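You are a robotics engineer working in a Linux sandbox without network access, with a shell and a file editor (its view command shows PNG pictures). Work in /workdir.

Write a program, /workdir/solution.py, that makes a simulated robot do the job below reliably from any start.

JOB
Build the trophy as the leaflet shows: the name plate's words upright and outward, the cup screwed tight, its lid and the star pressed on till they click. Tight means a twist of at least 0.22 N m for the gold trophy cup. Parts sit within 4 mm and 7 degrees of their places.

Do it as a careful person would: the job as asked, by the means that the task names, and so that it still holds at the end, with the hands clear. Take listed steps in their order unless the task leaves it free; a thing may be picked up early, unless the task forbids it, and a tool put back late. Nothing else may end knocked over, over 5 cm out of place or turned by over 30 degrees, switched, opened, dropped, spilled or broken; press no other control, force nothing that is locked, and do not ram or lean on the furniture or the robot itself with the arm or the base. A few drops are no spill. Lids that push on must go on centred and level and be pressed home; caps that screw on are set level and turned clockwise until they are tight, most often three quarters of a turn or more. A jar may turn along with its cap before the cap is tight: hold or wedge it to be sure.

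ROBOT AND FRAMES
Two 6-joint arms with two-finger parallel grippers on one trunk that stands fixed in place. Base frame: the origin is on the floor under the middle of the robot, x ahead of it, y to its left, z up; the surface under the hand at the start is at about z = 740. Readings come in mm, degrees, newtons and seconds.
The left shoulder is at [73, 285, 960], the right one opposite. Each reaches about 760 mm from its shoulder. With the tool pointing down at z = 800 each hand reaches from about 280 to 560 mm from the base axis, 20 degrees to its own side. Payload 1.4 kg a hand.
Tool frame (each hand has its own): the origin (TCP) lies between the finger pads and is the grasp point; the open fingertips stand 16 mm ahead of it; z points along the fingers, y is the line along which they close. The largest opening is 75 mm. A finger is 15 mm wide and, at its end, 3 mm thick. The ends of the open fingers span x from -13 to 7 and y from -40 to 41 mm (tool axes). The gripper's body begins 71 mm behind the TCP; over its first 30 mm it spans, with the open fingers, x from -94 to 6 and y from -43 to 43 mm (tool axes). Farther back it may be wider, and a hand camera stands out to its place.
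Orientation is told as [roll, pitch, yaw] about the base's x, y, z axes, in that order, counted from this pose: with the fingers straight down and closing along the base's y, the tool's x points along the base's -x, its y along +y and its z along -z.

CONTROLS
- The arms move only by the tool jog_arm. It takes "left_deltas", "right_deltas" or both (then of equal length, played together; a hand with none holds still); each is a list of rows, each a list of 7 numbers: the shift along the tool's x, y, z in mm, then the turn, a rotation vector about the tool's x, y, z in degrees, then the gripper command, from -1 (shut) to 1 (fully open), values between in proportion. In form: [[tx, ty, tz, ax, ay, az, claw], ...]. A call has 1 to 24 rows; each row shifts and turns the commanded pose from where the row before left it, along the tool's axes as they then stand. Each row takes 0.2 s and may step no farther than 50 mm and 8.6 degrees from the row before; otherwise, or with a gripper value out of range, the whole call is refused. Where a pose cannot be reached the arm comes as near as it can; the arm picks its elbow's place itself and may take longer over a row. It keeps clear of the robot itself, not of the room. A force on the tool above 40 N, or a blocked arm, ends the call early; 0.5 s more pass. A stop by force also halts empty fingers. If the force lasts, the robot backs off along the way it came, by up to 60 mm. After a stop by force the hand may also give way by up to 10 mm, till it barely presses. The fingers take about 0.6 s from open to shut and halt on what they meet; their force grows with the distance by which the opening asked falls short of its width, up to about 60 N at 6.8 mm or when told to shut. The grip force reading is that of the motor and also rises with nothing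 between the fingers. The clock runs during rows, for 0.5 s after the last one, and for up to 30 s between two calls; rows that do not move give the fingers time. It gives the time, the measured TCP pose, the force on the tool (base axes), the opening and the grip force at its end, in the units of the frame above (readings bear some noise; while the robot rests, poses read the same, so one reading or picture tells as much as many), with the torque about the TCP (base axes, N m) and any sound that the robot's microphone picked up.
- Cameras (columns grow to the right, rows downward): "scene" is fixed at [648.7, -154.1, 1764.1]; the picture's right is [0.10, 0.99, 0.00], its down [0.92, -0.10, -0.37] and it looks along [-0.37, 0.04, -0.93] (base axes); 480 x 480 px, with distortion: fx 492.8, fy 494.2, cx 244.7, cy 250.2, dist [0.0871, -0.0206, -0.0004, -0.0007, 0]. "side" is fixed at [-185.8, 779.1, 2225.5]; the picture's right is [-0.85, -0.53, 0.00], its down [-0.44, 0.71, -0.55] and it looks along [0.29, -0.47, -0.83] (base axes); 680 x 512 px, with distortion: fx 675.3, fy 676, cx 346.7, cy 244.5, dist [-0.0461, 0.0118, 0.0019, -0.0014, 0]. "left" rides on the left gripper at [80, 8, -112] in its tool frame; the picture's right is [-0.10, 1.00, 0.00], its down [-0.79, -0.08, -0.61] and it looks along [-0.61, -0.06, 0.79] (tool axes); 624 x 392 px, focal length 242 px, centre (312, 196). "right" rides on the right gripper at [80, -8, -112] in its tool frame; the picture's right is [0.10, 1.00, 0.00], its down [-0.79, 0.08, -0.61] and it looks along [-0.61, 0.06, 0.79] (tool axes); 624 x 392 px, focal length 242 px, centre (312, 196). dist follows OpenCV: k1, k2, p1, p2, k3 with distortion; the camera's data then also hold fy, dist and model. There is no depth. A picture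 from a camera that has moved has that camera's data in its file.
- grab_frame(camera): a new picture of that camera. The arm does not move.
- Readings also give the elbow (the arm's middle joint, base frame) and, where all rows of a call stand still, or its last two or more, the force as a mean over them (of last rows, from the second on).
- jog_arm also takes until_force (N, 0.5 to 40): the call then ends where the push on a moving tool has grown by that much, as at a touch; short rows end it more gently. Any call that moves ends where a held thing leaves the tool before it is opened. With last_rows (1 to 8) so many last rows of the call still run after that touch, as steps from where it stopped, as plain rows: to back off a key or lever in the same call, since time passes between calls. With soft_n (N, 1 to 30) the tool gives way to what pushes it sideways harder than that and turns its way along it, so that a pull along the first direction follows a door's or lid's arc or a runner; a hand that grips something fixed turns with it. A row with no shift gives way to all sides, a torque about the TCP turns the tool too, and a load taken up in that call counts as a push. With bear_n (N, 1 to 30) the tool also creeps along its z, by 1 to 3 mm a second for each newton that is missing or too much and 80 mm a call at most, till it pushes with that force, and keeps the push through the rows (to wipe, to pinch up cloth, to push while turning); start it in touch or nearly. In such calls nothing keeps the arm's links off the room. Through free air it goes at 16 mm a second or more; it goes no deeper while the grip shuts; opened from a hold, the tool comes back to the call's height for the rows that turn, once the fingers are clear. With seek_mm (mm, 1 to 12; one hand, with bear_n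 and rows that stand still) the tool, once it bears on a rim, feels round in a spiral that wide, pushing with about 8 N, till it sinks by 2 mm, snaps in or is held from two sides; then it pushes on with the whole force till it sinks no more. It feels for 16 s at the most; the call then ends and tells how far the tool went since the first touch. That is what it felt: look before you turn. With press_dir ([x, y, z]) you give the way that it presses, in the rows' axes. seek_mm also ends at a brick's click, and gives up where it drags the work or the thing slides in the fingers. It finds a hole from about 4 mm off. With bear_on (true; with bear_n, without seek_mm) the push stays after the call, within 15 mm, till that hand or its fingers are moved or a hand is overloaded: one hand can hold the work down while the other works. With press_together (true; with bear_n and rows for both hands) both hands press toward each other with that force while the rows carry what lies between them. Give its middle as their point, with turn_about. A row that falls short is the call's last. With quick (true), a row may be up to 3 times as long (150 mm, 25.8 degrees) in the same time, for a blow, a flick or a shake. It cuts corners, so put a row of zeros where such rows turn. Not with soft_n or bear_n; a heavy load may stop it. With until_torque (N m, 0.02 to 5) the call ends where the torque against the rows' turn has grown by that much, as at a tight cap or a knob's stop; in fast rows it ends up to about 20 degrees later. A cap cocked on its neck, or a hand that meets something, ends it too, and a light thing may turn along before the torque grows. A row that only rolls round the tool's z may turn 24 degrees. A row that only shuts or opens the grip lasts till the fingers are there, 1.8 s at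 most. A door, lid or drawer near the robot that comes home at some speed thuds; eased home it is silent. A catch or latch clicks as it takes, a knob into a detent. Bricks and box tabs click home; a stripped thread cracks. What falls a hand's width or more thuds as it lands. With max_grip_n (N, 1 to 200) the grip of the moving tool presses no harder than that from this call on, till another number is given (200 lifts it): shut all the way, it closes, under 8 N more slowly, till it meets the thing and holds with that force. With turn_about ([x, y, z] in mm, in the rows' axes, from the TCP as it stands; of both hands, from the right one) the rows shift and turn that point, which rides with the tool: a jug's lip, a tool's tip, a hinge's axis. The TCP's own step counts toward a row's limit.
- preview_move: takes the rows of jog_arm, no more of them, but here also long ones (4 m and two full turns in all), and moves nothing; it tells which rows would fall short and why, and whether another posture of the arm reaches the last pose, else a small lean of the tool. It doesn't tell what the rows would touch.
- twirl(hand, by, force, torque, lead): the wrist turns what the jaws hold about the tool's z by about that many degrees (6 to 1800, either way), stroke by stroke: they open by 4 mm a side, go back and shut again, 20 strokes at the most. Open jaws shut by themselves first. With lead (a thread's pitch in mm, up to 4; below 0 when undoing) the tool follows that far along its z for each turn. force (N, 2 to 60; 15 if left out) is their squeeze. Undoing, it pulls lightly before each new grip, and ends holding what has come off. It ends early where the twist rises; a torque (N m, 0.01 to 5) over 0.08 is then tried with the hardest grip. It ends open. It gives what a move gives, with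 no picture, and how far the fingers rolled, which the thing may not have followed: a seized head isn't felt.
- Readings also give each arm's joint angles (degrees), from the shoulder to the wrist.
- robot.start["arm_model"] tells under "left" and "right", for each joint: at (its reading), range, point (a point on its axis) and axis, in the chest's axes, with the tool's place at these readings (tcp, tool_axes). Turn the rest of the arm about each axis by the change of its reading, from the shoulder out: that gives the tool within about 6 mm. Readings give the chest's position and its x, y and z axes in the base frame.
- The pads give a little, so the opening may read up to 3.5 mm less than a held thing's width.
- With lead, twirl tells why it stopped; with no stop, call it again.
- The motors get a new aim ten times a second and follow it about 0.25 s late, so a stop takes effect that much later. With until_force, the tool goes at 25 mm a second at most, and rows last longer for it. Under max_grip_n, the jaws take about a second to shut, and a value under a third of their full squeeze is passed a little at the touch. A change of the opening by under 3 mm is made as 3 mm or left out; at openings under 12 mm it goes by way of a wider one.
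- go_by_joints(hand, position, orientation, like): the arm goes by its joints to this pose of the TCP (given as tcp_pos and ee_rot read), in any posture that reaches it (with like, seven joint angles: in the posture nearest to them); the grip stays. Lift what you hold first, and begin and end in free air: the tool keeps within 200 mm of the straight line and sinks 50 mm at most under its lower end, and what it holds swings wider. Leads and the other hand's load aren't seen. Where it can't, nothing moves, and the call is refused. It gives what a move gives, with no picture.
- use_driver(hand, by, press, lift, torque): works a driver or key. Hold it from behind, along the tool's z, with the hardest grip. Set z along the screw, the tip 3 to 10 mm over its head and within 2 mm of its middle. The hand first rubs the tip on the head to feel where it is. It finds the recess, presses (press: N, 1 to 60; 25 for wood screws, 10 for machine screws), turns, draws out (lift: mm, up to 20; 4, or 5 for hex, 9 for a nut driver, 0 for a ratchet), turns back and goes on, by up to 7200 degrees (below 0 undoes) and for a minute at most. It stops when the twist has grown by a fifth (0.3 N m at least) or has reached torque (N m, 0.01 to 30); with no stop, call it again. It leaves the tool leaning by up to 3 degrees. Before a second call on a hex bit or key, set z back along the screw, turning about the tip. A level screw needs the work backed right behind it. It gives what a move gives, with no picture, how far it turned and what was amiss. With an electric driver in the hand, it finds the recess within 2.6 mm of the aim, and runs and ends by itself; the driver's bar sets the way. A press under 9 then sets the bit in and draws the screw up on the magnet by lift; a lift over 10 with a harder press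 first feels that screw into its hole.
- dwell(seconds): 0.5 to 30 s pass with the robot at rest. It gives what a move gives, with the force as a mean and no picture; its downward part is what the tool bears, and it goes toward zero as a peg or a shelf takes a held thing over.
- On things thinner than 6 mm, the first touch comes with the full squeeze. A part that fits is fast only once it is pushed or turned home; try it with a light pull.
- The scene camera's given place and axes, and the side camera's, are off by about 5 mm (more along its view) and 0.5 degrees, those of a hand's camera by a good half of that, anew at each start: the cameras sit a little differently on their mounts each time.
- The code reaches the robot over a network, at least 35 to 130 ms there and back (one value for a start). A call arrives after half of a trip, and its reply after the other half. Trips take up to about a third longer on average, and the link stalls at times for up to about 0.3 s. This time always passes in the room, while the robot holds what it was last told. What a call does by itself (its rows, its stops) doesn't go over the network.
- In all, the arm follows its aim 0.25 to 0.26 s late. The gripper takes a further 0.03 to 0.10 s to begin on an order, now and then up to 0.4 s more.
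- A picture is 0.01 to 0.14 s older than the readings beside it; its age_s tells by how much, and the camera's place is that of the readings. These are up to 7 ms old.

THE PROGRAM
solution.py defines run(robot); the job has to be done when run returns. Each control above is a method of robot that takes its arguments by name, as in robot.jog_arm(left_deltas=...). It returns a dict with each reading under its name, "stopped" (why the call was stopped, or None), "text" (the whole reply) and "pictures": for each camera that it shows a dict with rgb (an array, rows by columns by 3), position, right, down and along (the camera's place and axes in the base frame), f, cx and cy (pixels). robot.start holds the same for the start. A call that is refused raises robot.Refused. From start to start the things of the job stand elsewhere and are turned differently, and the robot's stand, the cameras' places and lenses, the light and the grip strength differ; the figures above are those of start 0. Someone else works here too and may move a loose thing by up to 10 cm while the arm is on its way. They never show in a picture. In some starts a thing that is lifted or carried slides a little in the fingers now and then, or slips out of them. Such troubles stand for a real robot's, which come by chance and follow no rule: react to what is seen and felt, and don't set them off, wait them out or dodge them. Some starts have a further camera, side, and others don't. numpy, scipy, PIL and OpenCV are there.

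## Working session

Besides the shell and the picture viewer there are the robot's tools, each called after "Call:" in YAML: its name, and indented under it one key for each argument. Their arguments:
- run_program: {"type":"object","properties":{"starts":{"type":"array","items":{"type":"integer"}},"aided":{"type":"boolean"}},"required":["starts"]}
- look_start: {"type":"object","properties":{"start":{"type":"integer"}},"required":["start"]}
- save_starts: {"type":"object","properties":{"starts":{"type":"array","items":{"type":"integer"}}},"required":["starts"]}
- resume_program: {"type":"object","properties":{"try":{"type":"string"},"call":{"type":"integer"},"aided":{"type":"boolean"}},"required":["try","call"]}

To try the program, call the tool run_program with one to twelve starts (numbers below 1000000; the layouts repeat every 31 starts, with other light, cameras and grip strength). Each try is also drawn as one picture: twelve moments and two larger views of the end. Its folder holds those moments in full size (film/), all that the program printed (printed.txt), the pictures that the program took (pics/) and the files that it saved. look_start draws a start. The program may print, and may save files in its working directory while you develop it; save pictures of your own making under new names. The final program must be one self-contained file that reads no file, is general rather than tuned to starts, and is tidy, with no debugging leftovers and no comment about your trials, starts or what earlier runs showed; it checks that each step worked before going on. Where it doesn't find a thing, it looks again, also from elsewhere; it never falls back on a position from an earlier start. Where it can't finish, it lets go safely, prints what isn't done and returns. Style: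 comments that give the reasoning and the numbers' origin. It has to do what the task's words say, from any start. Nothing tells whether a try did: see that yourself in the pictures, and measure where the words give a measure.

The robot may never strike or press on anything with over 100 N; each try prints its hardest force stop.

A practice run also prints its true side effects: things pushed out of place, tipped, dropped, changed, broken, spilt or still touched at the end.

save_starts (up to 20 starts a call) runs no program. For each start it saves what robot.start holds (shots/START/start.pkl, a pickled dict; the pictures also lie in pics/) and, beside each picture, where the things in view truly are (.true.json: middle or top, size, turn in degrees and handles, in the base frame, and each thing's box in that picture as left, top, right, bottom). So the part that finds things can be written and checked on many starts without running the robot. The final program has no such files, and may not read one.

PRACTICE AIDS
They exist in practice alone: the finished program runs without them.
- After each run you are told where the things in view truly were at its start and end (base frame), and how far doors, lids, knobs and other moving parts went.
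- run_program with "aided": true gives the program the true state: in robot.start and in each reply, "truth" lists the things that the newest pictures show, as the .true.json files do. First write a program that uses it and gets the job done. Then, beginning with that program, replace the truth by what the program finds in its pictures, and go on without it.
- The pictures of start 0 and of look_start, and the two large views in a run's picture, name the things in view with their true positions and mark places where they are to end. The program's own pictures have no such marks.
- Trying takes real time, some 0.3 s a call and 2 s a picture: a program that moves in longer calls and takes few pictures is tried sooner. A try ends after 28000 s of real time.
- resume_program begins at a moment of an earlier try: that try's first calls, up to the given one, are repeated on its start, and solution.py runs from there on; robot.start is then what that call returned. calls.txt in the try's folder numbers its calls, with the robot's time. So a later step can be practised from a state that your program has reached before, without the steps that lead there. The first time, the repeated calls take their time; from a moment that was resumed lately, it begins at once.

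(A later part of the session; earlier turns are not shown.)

```bash
cd /workdir; ls runs | tail -5; grep -h "GRIP" runs/086_*/dbg.txt | head -80
```

```text
085_start5118
086_start5134
086_start5140
086_start5149
086_start5153
[66]   GRIP 3 lean 45 q2 122 tip -0.0 asked 3.5 deep 2.9 3.5 ok 48.0
[86]   GRIP 2 lean 25 q2 82 tip 0.2 asked -3.2 deep -2.4 -2.2 ok 35.9
[110]   GRIP 2 lean 45 q2 120 tip -0.5 asked -6.9 deep -5.8 -9.1 FAILED 33 moved 13
[144]   GRIP 0 lean 35 q2 97 tip -0.5 asked 5.9 deep 6.6 7.2 FAILED 41 moved -2
[168]   GRIP 1 lean 45 q2 109 tip -1.0 asked 5.9 deep 4.7 2.2 ok 35.1
[192]   GRIP 1 lean 45 q2 107 tip -0.7 asked -6.5 deep -6.8 -10.9 FAILED 21 moved 20
[224]   GRIP 3 lean 35 q2 95 tip -0.5 asked 2.6 deep 3.5 3.7 ok 48.0
[248]   GRIP 3 lean 35 q2 103 tip -0.4 asked 3.2 deep 4.9 4.7 FAILED 57 moved -4
[272]   GRIP 3 lean 45 q2 118 tip -0.5 asked -2.8 deep -2.4 -2.4 ok 48.0
[293]   GRIP 3 lean 45 q2 119 tip -0.2 asked -5.5 deep -6.1 -6.2 ok 48.0
[315]   GRIP 1 lean 35 q2 98 tip -0.1 asked -2.8 deep -1.3 -3.0 ok 35.5
[336]   GRIP 1 lean 45 q2 114 tip -1.0 asked 4.3 deep 3.9 3.0 ok 35.5
[357]   GRIP 1 lean 25 q2 86 tip -0.5 asked -5.3 deep -5.2 -5.5 ok 35.1
[379]   GRIP 1 lean 25 q2 87 tip -0.0 asked 6.6 deep 5.3 5.2 ok 35.5
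[401]   GRIP 1 lean 35 q2 95 tip -0.5 asked 5.8 deep 6.0 4.3 ok 35.5
[422]   GRIP 1 lean 45 q2 115 tip -0.4 asked 3.8 deep 3.2 -0.2 ok 35.5
[443]   GRIP 1 lean 45 q2 108 tip -0.9 asked -2.1 deep -1.7 -3.9 ok 35.5
[465]   GRIP 1 lean 35 q2 107 tip 0.2 asked -6.9 deep -5.3 -7.2 ok 35.1
[487]   GRIP 1 lean 26 q2 84 tip -0.0 asked -6.2 deep -2.9 -3.6 ok 34.7
[507]   GRIP 1 lean 35 q2 105 tip -0.6 asked -2.6 deep -2.5 -4.2 ok 35.1
[527]   GRIP 1 lean 25 q2 89 tip 0.0 asked -4.0 deep -3.2 -3.9 ok 34.7
[549]   GRIP 1 lean 25 q2 80 tip 0.0 asked 5.3 deep 4.6 3.6 ok 35.5
[66]   GRIP 1 lean 35 q2 148 tip 2.6 asked 2.6 deep 2.2 1.5 ok 35.6
[88]   GRIP 1 lean 45 q2 105 tip -0.0 asked 2.1 deep 2.9 4.3 ok 35.4
[108]   GRIP 1 lean 35 q2 89 tip 0.3 asked -6.3 deep -6.0 -7.7 ok 35.1
[130]   GRIP 1 lean 35 q2 92 tip 0.6 asked -5.8 deep -6.1 -6.5 ok 35.4
[152]   GRIP 1 lean 26 q2 79 tip 0.6 asked -4.6 deep -3.2 -3.5 ok 35.1
[176]   GRIP 0 lean 35 q2 93 tip 0.6 asked 4.6 deep 5.4 4.5 FAILED 41 moved -3
[199]   GRIP 0 lean 35 q2 98 tip 0.4 asked -6.2 deep -7.8 -7.9 ok 35.1
[220]   GRIP 0 lean 35 q2 104 tip 1.0 asked -4.9 deep -6.0 -7.5 ok 35.4
[241]   GRIP 0 lean 45 q2 113 tip 0.5 asked -3.4 deep -3.8 -3.6 ok 35.4
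[266]   GRIP 1 lean 25 q2 73 tip 0.2 asked 6.9 deep 8.8 8.6 FAILED 38 moved -5
[296]   GRIP 0 lean 45 q2 110 tip 0.4 asked -3.1 deep -4.6 -2.8 ok 35.4
[318]   GRIP 0 lean 25 q2 85 tip 0.9 asked 2.8 deep 1.7 1.2 ok 35.4
[338]   GRIP 2 lean 45 q2 105 tip -0.1 asked 2.7 deep 2.1 1.1 ok 35.6
[360]   GRIP 2 lean 25 q2 88 tip 1.0 asked 2.5 deep 1.4 0.8 ok 35.9
[382]   GRIP 2 lean 35 q2 78 tip 0.1 asked -3.9 deep -3.2 -3.9 ok 35.6
[403]   GRIP 2 lean 45 q2 111 tip 0.2 asked -5.4 deep -3.5 -5.2 ok 35.6
[425]   GRIP 0 lean 25 q2 68 tip 1.0 asked 2.5 deep 3.8 2.6 ok 35.1
[447]   GRIP 0 lean 25 q2 84 tip 0.8 asked -6.1 deep -5.0 -4.6 ok 35.4
[469]   GRIP 0 lean 35 q2 100 tip 0.4 asked -6.3 deep -7.8 -8.1 ok 35.4
[491]   GRIP 2 lean 45 q2 105 tip 0.3 asked 3.0 deep 2.8 2.4 ok 35.9
[513]   GRIP 2 lean 45 q2 109 tip 0.2 asked 2.8 deep 3.1 1.8 FAILED 42 moved -2
[535]   GRIP 2 lean 25 q2 85 tip 1.0 asked -3.7 deep -0.8 -1.9 ok 35.6
[65]   GRIP 2 lean 25 q2 100 tip 1.0 asked 4.1 deep 4.0 4.0 ok 35.5
[86]   GRIP 2 lean 35 q2 95 tip 0.7 asked -3.8 deep -3.6 -3.3 ok 35.2
[110]   GRIP 2 lean 45 q2 104 tip -0.2 asked 6.6 deep 6.0 6.3 FAILED 42 moved -2
[134]   GRIP 2 lean 25 q2 81 tip 0.8 asked -2.4 deep -3.3 -3.5 ok 35.4
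[159]   GRIP 0 lean 35 q2 89 tip 0.9 asked 6.1 deep 6.4 6.0 FAILED 51 moved -1
[182]   GRIP 2 lean 25 q2 79 tip 0.3 asked 6.2 deep 5.4 5.7 ok 35.4
[202]   GRIP 2 lean 45 q2 110 tip 0.3 asked -4.7 deep -5.1 -5.1 ok 35.2
[223]   GRIP 2 lean 45 q2 105 tip 0.1 asked 1.7 deep 0.9 0.7 ok 35.5
[243]   GRIP 2 lean 35 q2 100 tip 0.5 asked -4.9 deep -5.4 -5.5 ok 35.0
[262]   GRIP 3 lean 25 q2 75 tip 0.5 asked 2.0 deep 2.9 2.6 ok 48.0
[284]   GRIP 3 lean 46 q2 111 tip 3.0 asked -2.7 deep 1.0 1.5 ok 48.0
[305]   GRIP 3 lean 25 q2 88 tip 1.4 asked 2.5 deep 3.0 3.5 ok 48.0
[326]   GRIP 2 lean 45 q2 91 tip 0.2 asked -2.2 deep -3.4 -4.0 ok 35.4
[346]   GRIP 2 lean 35 q2 97 tip 0.4 asked -5.6 deep -4.9 -5.7 ok 35.2
[370]   GRIP 2 lean 45 q2 100 tip 0.2 asked 5.8 deep 5.3 5.0 FAILED 42 moved -2
[394]   GRIP 2 lean 35 q2 94 tip 0.4 asked -3.8 deep -4.1 -4.4 ok 35.0
[418]   GRIP 2 lean 25 q2 81 tip 0.8 asked 5.7 deep 6.0 6.3 FAILED 42 moved -1
[443]   GRIP 2 lean 35 q2 99 tip 0.9 asked -2.2 deep -1.5 -1.0 ok 35.4
[465]   GRIP 2 lean 25 q2 88 tip 1.0 asked -5.7 deep -4.9 -5.5 ok 35.4
[486]   GRIP 2 lean 45 q2 105 tip -0.0 asked 4.8 deep 3.6 3.9 ok 35.4
[506]   GRIP 2 lean 35 q2 99 tip 0.6 asked -5.9 deep -5.7 -6.7 ok 35.0
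[527]   GRIP 2 lean 45 q2 112 tip 0.6 asked 2.0 deep 2.0 1.6 ok 35.5
[67]   GRIP 0 lean 45 q2 147 tip 3.1 asked -3.8 deep -3.9 -1.2 ok 35.0
[90]   GRIP 0 lean 45 q2 114 tip 1.4 asked -5.6 deep -5.9 -2.8 ok 35.0
[113]   GRIP 2 lean 45 q2 117 tip 1.7 asked 1.9 deep 2.9 3.5 ok 35.3
[137]   GRIP 2 lean 45 q2 111 tip 1.2 asked 5.8 deep 5.5 5.5 FAILED 42 moved -2
[166]   GRIP 0 lean 26 q2 96 tip 1.7 asked 4.6 deep 7.2 8.2 FAILED 41 moved -4
[196]   GRIP 0 lean 25 q2 97 tip 1.7 asked 6.3 deep 5.9 6.4 FAILED 42 moved -6
[222]   GRIP 2 lean 45 q2 114 tip 1.9 asked -5.0 deep -6.3 -6.7 ok 35.0
[244]   GRIP 2 lean 35 q2 103 tip 2.0 asked -4.9 deep -5.7 -5.6 ok 35.0
[266]   GRIP 2 lean 35 q2 101 tip 1.6 asked -5.1 deep -5.2 -4.3 ok 35.3
[290]   GRIP 2 lean 35 q2 98 tip 1.4 asked 2.7 deep 2.2 1.5 FAILED 42 moved -2
[320]   GRIP 2 lean 25 q2 82 tip 1.8 asked 5.0 deep 4.1 4.6 FAILED 42 moved -2
[351]   GRIP 2 lean 36 q2 97 tip 1.3 asked 4.3 deep 5.7 6.8 FAILED 38 moved -6
[378]   GRIP 1 lean 25 q2 88 tip 1.8 asked -5.4 deep -5.7 -6.1 ok 35.0
[400]   GRIP 1 lean 35 q2 100 tip 1.4 asked -5.3 deep -7.4 -6.3 ok 35.0
```

```bash
cd /workdir; wc -l src/*; cat src/i_hands.py
```

```text
   155 src/a_geo.py
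   163 src/b_shapes.py
    76 src/c_parts.py
   206 src/d_view.py
   253 src/e_find.py
   213 src/f_arm.py
   164 src/g_room.py
   417 src/h_bench.py
   454 src/i_hands.py
   474 src/j_job.py
    13 src/z_run.py
  2588 total


# ---------------------------------------------------------------------------------------------
# Fetching things and setting them down.
# ---------------------------------------------------------------------------------------------

ANY_WAY = np.arange(0, 360, 15)


class Grip:
    """How the pads meet a part.

    height: on the z axis of a frame in the part. ahead: of the TCP. width: of the part there.
    squeeze: in N. floor: the fingertips' least height. spins, leans: the tool's turns about
    that axis and from it. price: counts against this grip in planning.
    """

    def __init__(self, height, ahead, width, squeeze, floor,
                 spins=ANY_WAY, leans=np.arange(0, 360, 5), frame=np.eye(4), price=0):
        self.width, self.squeeze, self.floor, self.frame, self.price = width, squeeze, floor, frame, price
        self.pads, self.opening = carry(frame, height * Z), min(width + 24, 75)
        pad = shift(0.45 * ahead - 4, 0, ahead)         # on the finger's slanting middle line
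        tools = frame @ shift(height * Z) @ turn(Z, spins)[:, None] @ turn(Y, -np.array(leans)) @ DOWN @ inverse(pad)
        self.tools = tools.reshape(-1, 4, 4)

    def tools_for(self, pose):
        """The tool's poses on a part at that pose, with the fingers pointing down and clear of the table."""
        tools, frame = pose @ self.tools, pose @ self.frame
        # The jaws close level, but round a part that lies on its side they may turn by 30 degrees.
        standing = frame[2, 2] > 0.9
        tools = tools[(abs(tools[..., 2, 1]) < (0.06 if abs(frame[2, 2]) > 0.9 else 0.51)) & (tools[..., 2, 2] < -0.45)]
        lowest = fingertip_height(tools) - abs(tools[..., 2, 1]) * self.opening / 2
        floor = frame[2, 3] + self.floor if standing else TABLE - 1.5
        return shift(np.maximum(floor - lowest, 0)[:, None] * Z) @ tools


def by_foot(height, ahead, width):
    """A grip on a toppled part, from its side or from below, that leaves its head free for the other hand."""
    return Grip(height, ahead, width, 40, 0, np.r_[-30:31:15, 150:211:15], np.arange(65, 296, 10))


def across_star(x, y, spin, width):
    """A grip on the lying star, at that place from its middle."""
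    return Grip(5, 9, width, 25, -1.5, [spin, spin + 180], frame=inverse(STAR_LYING) @ shift(x, y, 0))


def across_plate(y, spin, width):
    """A grip on the lying plate, that far from its middle toward a long edge."""
    return Grip(1, 14, width, 50, -1.5, [spin, spin + 180], np.arange(-50, 51, 5),
                inverse(resting('plate')) @ shift(0, y, 0), 1)


# Heights and widths are the models'. A part's first grip is for putting it in, its second for holding it out.
# The base is carried by what is still bare of its rod, and at last by the cup; leaning by more than
# 40 degrees, the wrist can't lift it.
# The plate is best held by its ends, where the camera sees its face, and else by its faces; the leans
# keep the hand off the rod. The star is held out by its lower points.
GRIPS = {'base': [*(Grip(125, 0, 6, 60, floor, leans=np.arange(-40, 41, 5)) for floor in (62, 134, 163)),
                  Grip(214, 2, 55.2, 60, 180, leans=[-15, 0, 15])],
         'plate': [Grip(33, 9, 62, 50, 27, [90], np.arange(40, 65, 5)),
                   Grip(33, 14, 62, 50, 0, [90, 270], np.r_[75:106:5, 255:286:5]),
                   Grip(33, 9, 2, 50, 27, [0, 180], np.r_[-50:-10:5, 60], price=10)],
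         'drum': [Grip(9, 9, 55.7, 40, 1), by_foot(7, 9, 55.7)],
         'dish': [Grip(4, 10, 53.6, 40, -1.5), by_foot(4, 9, 53.6)],
         'column': [Grip(60, 0, 39.1, 30, 20), by_foot(12, 4, 39.1)],
         'top': [Grip(10, 9, 47.7, 40, 1), by_foot(9, 9, 47.7)],
         'stem': [Grip(26, 4, 24, 60, 6), by_foot(2, 5, 32)],
         'cup': [Grip(54, 2, 55.2, 40, 20), by_foot(34, 4, 53)],
         'lid': [Grip(26, 8, 15.8, 40, 19), by_foot(7.4, 8, 56)],
         'star': [Grip(35.9, 5, 36.1, 60, 0, [90], [22]), across_star(0, 16, 90, 22.3)]}
# Further grips, only for moving these two away from where they are hard to take.
SPARE_GRIPS = {'plate': [across_plate(0, 0, 38), *(across_plate(y, 90, 62) for y in (-12, 0, 12))],
               'star': [across_star(0, -5.8, 90, 36.1), across_star(0, 5.6, 0, 49),
                        across_star(3.5, 4.9, 54, 36.1), across_star(-3.5, 4.9, -54, 36.1)]}
FINGERTIP = np.array([[x, 0, FINGER[-1][0], 1] for x in FINGER[-1][1:3]])
BASE_WEIGHT = 8.0                               # N, weighed by the arm

# A way to move a thing: the arm, its grip, the tool's pose in the thing's frame, and where to.
Plan = namedtuple('Plan', 'cost arm grip tool target')


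def lack(value, wanted, unit):
    """The price of a value that falls short of the wanted one. A price of 1 is a slight drawback, 10 a grave one."""
    return (np.maximum(wanted - value, 0) / unit) ** 2


def leaning(tools):
    """The angles by which tools lean from pointing straight down."""
    return np.degrees(np.arccos(np.clip(-tools[..., 2, 2], -1, 1)))


def fingertip_height(tools):
    return (tools[..., 2, :] @ FINGERTIP.T).min(-1)


def backed(tools, top):
    """The tool poses drawn back along their own axes, till the fingertips are 22 mm over that height."""
    length = np.clip((top + 22 - fingertip_height(tools)) / np.maximum(-tools[..., 2, 2], 0.1), 35, 110)
    return tools @ shift(-length[..., None] * Z)


def all_ways(spots, rest=np.eye(4)):
    """Poses on these spots, in every heading."""
    return (shift(spots)[:, None] @ turn(Z, ANY_WAY) @ rest).reshape(-1, 4, 4)


def crowding(arm, tools, opening, other_tool, other_opening):
    """How awkwardly near to the other hand each of these tool poses brings an arm's hand."""
    own, theirs = (S[S[:, 3] > 0] for S in (hand_spheres(arm.side, opening), hand_spheres(-arm.side, other_opening)))
    centres = carry(other_tool, theirs[:, :3])
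    gap = np.array([(cdist(carry(tool, own[:, :3]), centres) - own[:, 3:] - theirs[:, 3]).min() for tool in tools])
    return np.where(gap > 25, lack(gap, 70, 15), np.inf)


class Handler(Bench):
    def strain(self, arm, stages, opening, skip):
        """How awkward it is to lead the tool through these stages (each an array of poses); inf if it can't."""
        q = arm.rig.joints(np.array(stages))
        spare = leeway(q).min(0)
        cost = np.full(len(spare), np.inf)
        q, spare, able = q[:, spare > 1.5], spare[spare > 1.5], spare > 1.5
        if able.any():
            gap = self.room.clearance(arm, q, opening, skip=(*skip, 'other arm'), floor=False).min(0)
            # Best are 14 degrees to each joint's limit, a straight wrist, and 15 mm to everything.
            cost[able] = lack(spare, 14, 5) + ((q[0, :, 4] - 90) / 30) ** 2 + (q[0, :, 5] / 80) ** 2
            cost[able] += np.where(gap > 1, lack(gap, 15, 7), np.inf)
            # The robot's shelf shouldn't come between the camera and what the fingers hold.
            eye, aim = (place(np.array(stages)[:, able] @ T) for T in (arm.rig.mount, shift(25 * Z)))
            share = np.clip((eye - SHELF)[..., 2] / np.maximum(eye - aim, 1)[..., 2], 0, 1)
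            cost[able] += lack((eye[..., 0] + share * (aim - eye)[..., 0]).min(0), SHELF[0] + 20, 8)
        return cost

    def company(self, name):
        """The obstacles that a hand has to come near in taking a thing."""
        return ('base', 'rod') if name == 'base' else (name, 'stand') if self.raised(name) else (name,)

    def grasps(self, name, arms, grips):
        """For each arm and grip: the tool's poses in the thing's frame, and how awkward each is to take."""
        for arm, grip in itertools.product(arms, grips):
            if arm.held == name and arm.grip is grip:
                yield arm, grip, inverse(arm.hold)[None], np.zeros(1)
            elif name in self.poses and not arm.held and len(tools := grip.tools_for(self.poses[name])):
                stages = [tools, backed(tools, self.top(name)), shift(20 * Z) @ tools]
                taking = grip.price + self.strain(arm, stages, grip.opening, self.company(name))
                # A grip that has failed may well fail again, and so may those within about 30 mm and degrees of it.
                for miss in self.misses:
                    apart = norm(place(tools) - place(miss), axis=1) + norm(rotvec(tools @ inverse(miss)), axis=1)
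                    taking += 6 * np.exp(-apart / 30)
                yield arm, grip, inverse(self.poses[name]) @ tools[taking < np.inf], taking[taking < np.inf]

    def plan(self, name, targets, prices=0.0, rises=(0, 30), dips=(), skip=(), lean=60, grasps=None):
        """The easiest way to take a thing and bring it to one of the target poses, each with its price.

        rises: the heights over a target through which it has to pass. dips: turns about its y axis for
        which there had better be room. lean: the most that the tool may lean from the vertical there.
        Returns None if there is no way.
        """
        best = Plan(np.inf, *[None] * 4)
        grips = [GRIPS[name][len(set(self.built) & {'column', 'stem', 'cup'})]] if name == 'base' else GRIPS[name]
        for arm, grip, tools, taking in self.grasps(name, self.arms, grips) if grasps is None else grasps:
            leans = np.degrees(np.arccos(np.clip(-targets[:, 2, :3] @ tools[:, :3, 2].T, -1, 1)))
            # A first sieve: the wrist can't be farther from the shoulder than the arm is long.
            spans = cdist(place(inverse(targets) @ shift(shoulder(arm.side))), place(tools @ shift(-44, 0, -240)))
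            least = np.reshape(prices, (-1, 1)) + taking + (leans / 25) ** 2
            least = np.where((leans <= lean + 1) & (spans < 545), least, np.inf)
            order = np.argsort(least, axis=None)
            for first in range(0, min(len(order), 40000), 500):
                m, n = np.unravel_index(order[first:first + 500], least.shape)
                if least[m[0], n[0]] >= best.cost:
                    break
                ends = targets[m] @ tools[n]
                stages = [shift(rise * Z) @ ends for rise in rises] + [shift(rises[0] * Z) @ ends @ shift(-50 * Z)]
                near = (*self.company(name), *skip)
                cost = least[m, n] + self.strain(arm, stages, grip.opening, near)
                if dips:
                    stages += [targets[m] @ turn(Y, dip) @ tools[n] for dip in dips]
                    cost = np.minimum(cost + 6, least[m, n] + self.strain(arm, stages, grip.opening, near))
                k = cost.argmin()
                if cost[k] < best.cost:
                    best = Plan(cost[k], arm, grip, tools[n[k]], targets[m[k]])
        return best if best.arm else None

    def close_on(self, arm, name, grip, pose, goal):
        """Shuts the jaws on a thing at that pose, with the tool at the goal."""
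        if norm(place(arm.pose) - place(goal)) > 2.5:
            arm.nudge(goal, free=False)
        width = arm.shut(grip.squeeze)
        print('    shut', name, width, place(arm.pose) - place(goal), rotvec(arm.pose @ inverse(goal)))  #DBG
        # The pads give by up to 3.5 mm.
        if not max(grip.width - 4.5, 0.5) < width < grip.width + 2.5:
            self.misses.append(goal)
            self.let_go(arm, carry(pose, self.model(name).points)[:, 2].max())
            raise Trouble(f'the fingers did not close on the {name} as they should')
        hold = inverse(arm.pose) @ pose
        arm.held, arm.grip = name, grip
        arm.hold = arm.first_hold = shift(-carry(hold, grip.pads)[1] * Y) @ hold

    def fetch(self, name, plan):
        """Looks at the thing from close by, takes it, and lifts it clear."""
        arm = plan.arm
        self.park(arm.other)
        if arm.held == name:
            return
        arm.open(plan.grip.opening)
        self.travel(arm, backed(self.poses[name] @ plan.tool, self.top(name)))
        pose = self.locate(arm, name)
        goal = pose @ plan.tool
        arm.settle(backed(goal, self.top(name)), tries=1)
        # The last mm go straight down: fingertips that meet the table stay where they meet it.
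        near = shift(8 * Z) @ goal @ shift(-5 * Z)
        arm.line(near)
        arm.settle(near, tries=2)
        arm.line(near, shift(5 * Z) @ goal, goal, pace=3, free=False)
        if name == 'plate' and self.lies(name):
            # The fingertips have to reach past it, or else bear down, or they would ride up over its 2 mm.
            if self.raised(name):
                arm.line(goal := shift(-4 * Z) @ goal, pace=3, free=False)
            if not self.raised(name) or (arm.pose - goal)[2, 3] > 2:
                arm.press(7)
        self.close_on(arm, name, plan.grip, pose, goal)
        self.note(name, None)
        self.lost_at = place(pose)
        arm.push = BASE_WEIGHT * Z * (name == 'base')
        arm.line(shift(20 * Z) @ arm.pose, pace=6)
        self.observe(arm)

    def withdraw(self, arm, goal):
        """Moves the tool straight toward a pose, as far as the arm reaches and keeps off the robot itself."""
        poses = np.array([between(arm.pose, goal, part) for part in np.linspace(0, 1, 11)])
        q = arm.rig.joints(poses)
        centres, radii = self.room.body(arm, np.nan_to_num(q), arm.opening)
        gap = (self.room.own_gap(arm, np.nan_to_num(q), centres) - radii)[:, :-8].min(1)
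        reached = np.cumprod((leeway(q) > min(leeway(arm.q) - 0.5, 1)) & (gap > min(gap[0] - 1, 3))).sum()
        if reached > 1:
            with suppress(Shortfall):
                arm.line(poses[reached - 1])

    def let_go(self, arm, top):
        """Opens the fingers and draws them back till they are over that height."""
        arm.open(arm.opening + 20)
        self.withdraw(arm, backed(arm.pose, top))
        if fingertip_height(arm.pose) < top + 10:
            self.withdraw(arm, shift((top + 20 - fingertip_height(arm.pose)) * Z) @ arm.pose)

    def set_down(self, arm, target):
        name, goal = arm.held, target @ inverse(arm.hold)
        self.travel(arm, shift(25 * Z) @ goal)
        self.observe(arm)
        # If the thing has shifted in the fingers, the table will turn it back; only its height matters.
        planned, lowest = (carry(pose, self.model(name).points)[:, 2].min() for pose in (target, goal @ arm.hold))
        goal = shift((planned - lowest) * Z) @ goal
        arm.settle(shift(8 * Z) @ goal, tries=1)
        arm.line(shift(-2 * Z) @ goal, pace=3, free=False)
        if arm.push.any():
            arm.press(0)
        if name == 'star':
            middle = carry(target, MODELS[name].middle)
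            target = shift(*middle[:2], TABLE) @ turn(Z, heading(target[:3, 2]) + 90) @ STAR_LYING
        self.note(name, target)
        self.let_go(arm, self.top(name))
        self.locate(arm, name)

    def free_spots(self, name):
        """Places on the table with room for a thing, and the room to spare at each."""
        spots = np.dstack([self.room.centres, np.full(Room.CELLS, TABLE)])[::2, ::2].reshape(-1, 3)
        radius, skip = (66, (name, 'rod')) if name == 'base' else (32, (name,))
        # A hand needs no room at the table's edge, so a mm to spare counts threefold there.
        spare = np.minimum(self.room.gap(spots, skip) - radius, 3 * (self.room.lookup(self.room.table, spots) - radius))
        return spots[spare > 15], spare[spare > 15]

    def site_prices(self, spots):
        """How ill each spot suits the building: cup, lid and star need an upright tool high over it."""
        prices = []
        for arm in self.arms:
            radius = norm((spots - shoulder(arm.side))[:, :2], axis=1)
            # An upright tool reaches that high from about 220 to 345 mm out; a part beyond 570 mm has to be relayed.
            far = sum(norm((place(T) - shoulder(arm.side))[:2]) > 570
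                      for name, T in self.poses.items() if name in ROUND)
            prices.append(((radius - 285) / 35) ** 2 + 0.7 * far)
        # The survey measures the arms over the parts, so they are less true far out to the sides.
        return np.min(prices, 0) + lack(380, abs(spots[:, 1]), 80)

    def put_away(self, arm):
        """Sets the held thing down on the nearest free spot, the way it was picked up."""
        name, arm.hold = arm.held, arm.first_hold
        spots, spare = self.free_spots(name)
        prices = norm((spots - place(arm.pose))[:, :2], axis=1) / 50 + lack(spare, 60, 20)
        self.lay(name, spots, prices)

    def relay(self, name, arms):
        """Moves a part to where these arms have it at hand: 400 mm out, mid-way in the reach of an upright tool."""
        spots, spare = self.free_spots(name)
        radii = np.array([norm((spots - shoulder(arm.side))[:, :2], axis=1) for arm in arms])
        spare = np.minimum(spare, spots[:, 0] - SHELF[0] - 32)
        # Round parts roll, so they are better not handled within a hand's width of the table's edge.
        brink = lack(self.room.lookup(self.room.table, spots), 110, 35)
        self.lay(name, spots, (((radii - 400) / 50) ** 2).mean(0) + lack(spare, 80, 20) + brink)

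    def lay(self, name, spots, prices):
        """Moves a thing to the best of these spots."""
        rests, grip = [resting(name)], next((arm.grip for arm in self.arms if arm.held == name), None)
        if grip is GRIPS['star'][0]:
            # Held along its axis, the star is stood on its peg at a slant, from which it sinks flat.
            rests = [shift(0, STAR_MIDDLE, 3) @ turn(X, 52) @ turn(Z, 180)]
        elif name == 'plate' and grip in GRIPS[name][::2]:
            rests = [np.eye(4)]
        elif name in TILTS and (grip is GRIPS[name][1] or self.lies(name)):
            rests = toppled(name)
        targets = np.concatenate([all_ways(spots, rest) for rest in rests])
        self.move(name, targets, np.tile(np.repeat(prices, len(ANY_WAY)), len(rests)))

    def move(self, name, targets, prices=0.0):
        grasps = self.grasps(name, self.arms, GRIPS[name] + SPARE_GRIPS[name]) if name in SPARE_GRIPS else None
        plan = self.plan(name, targets, prices, grasps=grasps)
        if plan is None:
            raise Trouble(f'there is no way to move the {name}')
        print('  move', name, plan.arm.name, round(plan.cost, 1), place(plan.target), heading(plan.target[:3, 0]), angle(plan.tool[:3, 2], -Z))  #DBG
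        self.fetch(name, plan)
        self.set_down(plan.arm, plan.target)

    def meetings(self, name, taker, takes):
        """Yields plans for the other hand to hold a part out, each with one of the taker's poses on the part."""
        giver = taker.other
        spots = np.mgrid[280:521:60, -120:121:80, 900:1061:80].reshape(3, -1).T
        wrists = (turn(X, np.arange(-60, 61, 20))[:, None] @ turn(Z, np.arange(-90, 91, 30))).reshape(-1, 4, 4)
        tools = np.array([facing(taker.side, spot, np.arange(10, 91, 20)) for spot in spots])
        tools = (tools[..., None, :, :] @ wrists).reshape(-1, 4, 4)
        prices = self.strain(taker, [tools, tools @ shift(-70 * Z)], 60, ()) + (leaning(tools) / 25) ** 2
        tools, prices = tools[prices < 30], prices[prices < 30]
        # A part is passed low and well inside the table's edge: what falls may bounce about as far as it dropped.
        margins = self.room.lookup(self.room.table, place(tools))
        prices += np.minimum(lack(margins, tools[:, 2, 3] - TABLE - 30, 40), 16)
        grasps = self.grasps(name, [giver], [giver.grip if giver.held else GRIPS[name][1]])
        for take, (_, grip, own, taking) in itertools.product(takes, grasps):
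            # The star's points leave so little to hold that it has to be taken in an easy, well measured posture.
            if len(own) and (name != 'star' or taking.min() < 4):
                grasp = giver, grip, own, taking + crowding(giver, own, grip.width, take, GRIPS[name][0].opening)
                if plan := self.plan(name, tools @ inverse(take), prices, (0,), lean=120, grasps=[grasp]):
                    yield plan, take

    def hand_over(self, name, takers, flip=np.eye(4)):
        """Gets a part into one of these hands in the grip for putting it in, and returns that hand.

        A lying part can only be picked up from its side, but has to be put in along its axis. So the
        other hand picks it up and holds it out. flip: takes the part as if it were turned by that.
        """
        grip = GRIPS[name][0]
        takes = flip @ grip.tools[leaning(grip.tools) < 56]
        if name in ROUND:
            takes = takes[(leaning(takes) < 1) & (abs(takes[:, 0, 1]) > 0.999)]     # across the jaws that hold it
        for _ in range(3):
            options = [option for taker in takers for option in self.meetings(name, taker, takes)]
            if options:
                break
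            self.relay(name, [taker.other for taker in takers])
        else:
            raise Trouble(f'the {name} cannot be held out')
        plan, take = min(options, key=lambda option: option[0].cost)
        giver, taker = plan.arm, plan.arm.other
        print('  pass', round(plan.cost, 1), place(plan.target), giver.rig.joints(plan.target @ plan.tool), taker.rig.joints(plan.target @ take))  #DBG
        self.fetch(name, plan)
        mark('fetched')  #DBG
        self.travel(giver, plan.target @ inverse(giver.hold))
        self.observe(giver)
        taker.open(grip.opening)
        pose = giver.pose @ giver.hold
        self.lost_at = place(pose)
        self.travel(taker, pose @ take @ shift(-70 * Z))
        mark('met')  #DBG
        for back in (35, 12):
            pose = self.sight_held_out(taker, pose)
            taker.settle(pose @ take @ shift(-back * Z), tries=2)
        taker.line(pose @ take, pace=4)
        self.close_on(taker, name, grip, pose @ flip, pose @ take)
        giver.open(giver.opening + 12)
        self.withdraw(giver, giver.pose @ shift(-60 * Z))
        self.park(giver)
        giver.open(75)
        self.observe(taker)
        return taker

    def regrip_plate(self):
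        """Passes the plate from hand to hand till it is held by its upper corners, its words toward the camera."""
        words = 0
        for _ in range(5):
            # Each pass changes the edge that is held and, unless the words are merely upside down, the face.
            flip = about(MODELS['plate'].middle, turn(Y if words else X, 180))
            takers = [arm.other for arm in self.arms if arm.held] or self.arms
            words = self.read_plate(self.hand_over('plate', takers, flip))
            if words > 0:
                return
        raise Trouble('the words on the plate cannot be made out')

    @staticmethod
    def sight_held_out(taker, guess):
        """The pose of the part in the other hand, from a picture of the taker's camera."""
        view, giver = taker.look(), taker.other
        hand = fingers(giver.opening, 1).moved(guess @ inverse(giver.hold))
        fit = view.fit(MODELS[giver.held], guess, (4, 4, 4, 2, 2, 2), 14, hand)
        print('    held out', round(fit.support, 2), place(inverse(guess) @ fit.pose), rotvec(inverse(guess) @ fit.pose))  #DBG
        if fit.support < 0.45:
            giver.unsure = True
            raise Trouble(f'the {giver.held} is not seen in the other hand')
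        return fit.pose

    def retreat(self, arm):
        """Takes a hand up out of harm's way, with what it still holds."""
        arm.resync()
        if arm.held and abs(arm.opening - arm.width) > min(0.5 * arm.width, 5):
            self.lost_at = place(arm.pose)
            arm.open(75)
        if arm.held == 'base':
            arm.push = BASE_WEIGHT * Z
            return self.put_away(arm)
        if not arm.held and arm.claw < 1:
            self.let_go(arm, TABLE)
        lowest = carry(arm.pose, self.load(arm))[:, 2].min() if arm.held else fingertip_height(arm.pose)
        at_trophy = 'base' in self.poses and norm((place(arm.pose) - place(self.poses['base']))[:2]) < 60
        over = self.top('base') if at_trophy else TABLE + ROD_TIP
        if lowest < over + 20:
            self.withdraw(arm, shift((over + 25 - lowest) * Z) @ arm.pose)
        if not arm.held:
            arm.open(75)

    def clear_way(self, name):
        """Moves aside the things that keep both hands from a part, the nearest first."""
        here = place(self.poses[name])
        distances = {thing: norm(place(T) - here) for thing, T in self.poses.items()
                     if thing not in (name, 'stand', 'plate')}
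        for thing in sorted(distances, key=distances.get):
            # A leaning hand, with its camera, overhangs the table by up to 200 mm.
            if distances[thing] > 200 or any(len(taking) for *_, taking in self.grasps(name, self.arms, GRIPS[name])):
                return
            spots, spare = self.free_spots(thing)
            prices = lack(norm(spots - here, axis=1), 300, 30) + lack(spare, 80, 20)
            self.lay(thing, spots, prices + (thing == 'base') * self.site_prices(spots))

    def recover(self, part, again):
        """Finds out afresh where everything is. After a repeated mishap, the part is also found or taken anew."""
        for arm in self.arms:
            self.retreat(arm)
        if again and part in self.poses:
            self.lost_at = place(self.poses.pop(part))
        self.take_stock()
        doubtful = [arm for arm in self.arms if arm.held and (arm.unsure or again or arm.grip not in GRIPS[arm.held])]
        for arm in self.arms:
            arm.unsure = False
        for arm in doubtful:
            if arm.grip in GRIPS['plate']:
                self.regrip_plate()
            else:
                self.put_away(arm)
        if part in self.poses:
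            self.clear_way(part)
```

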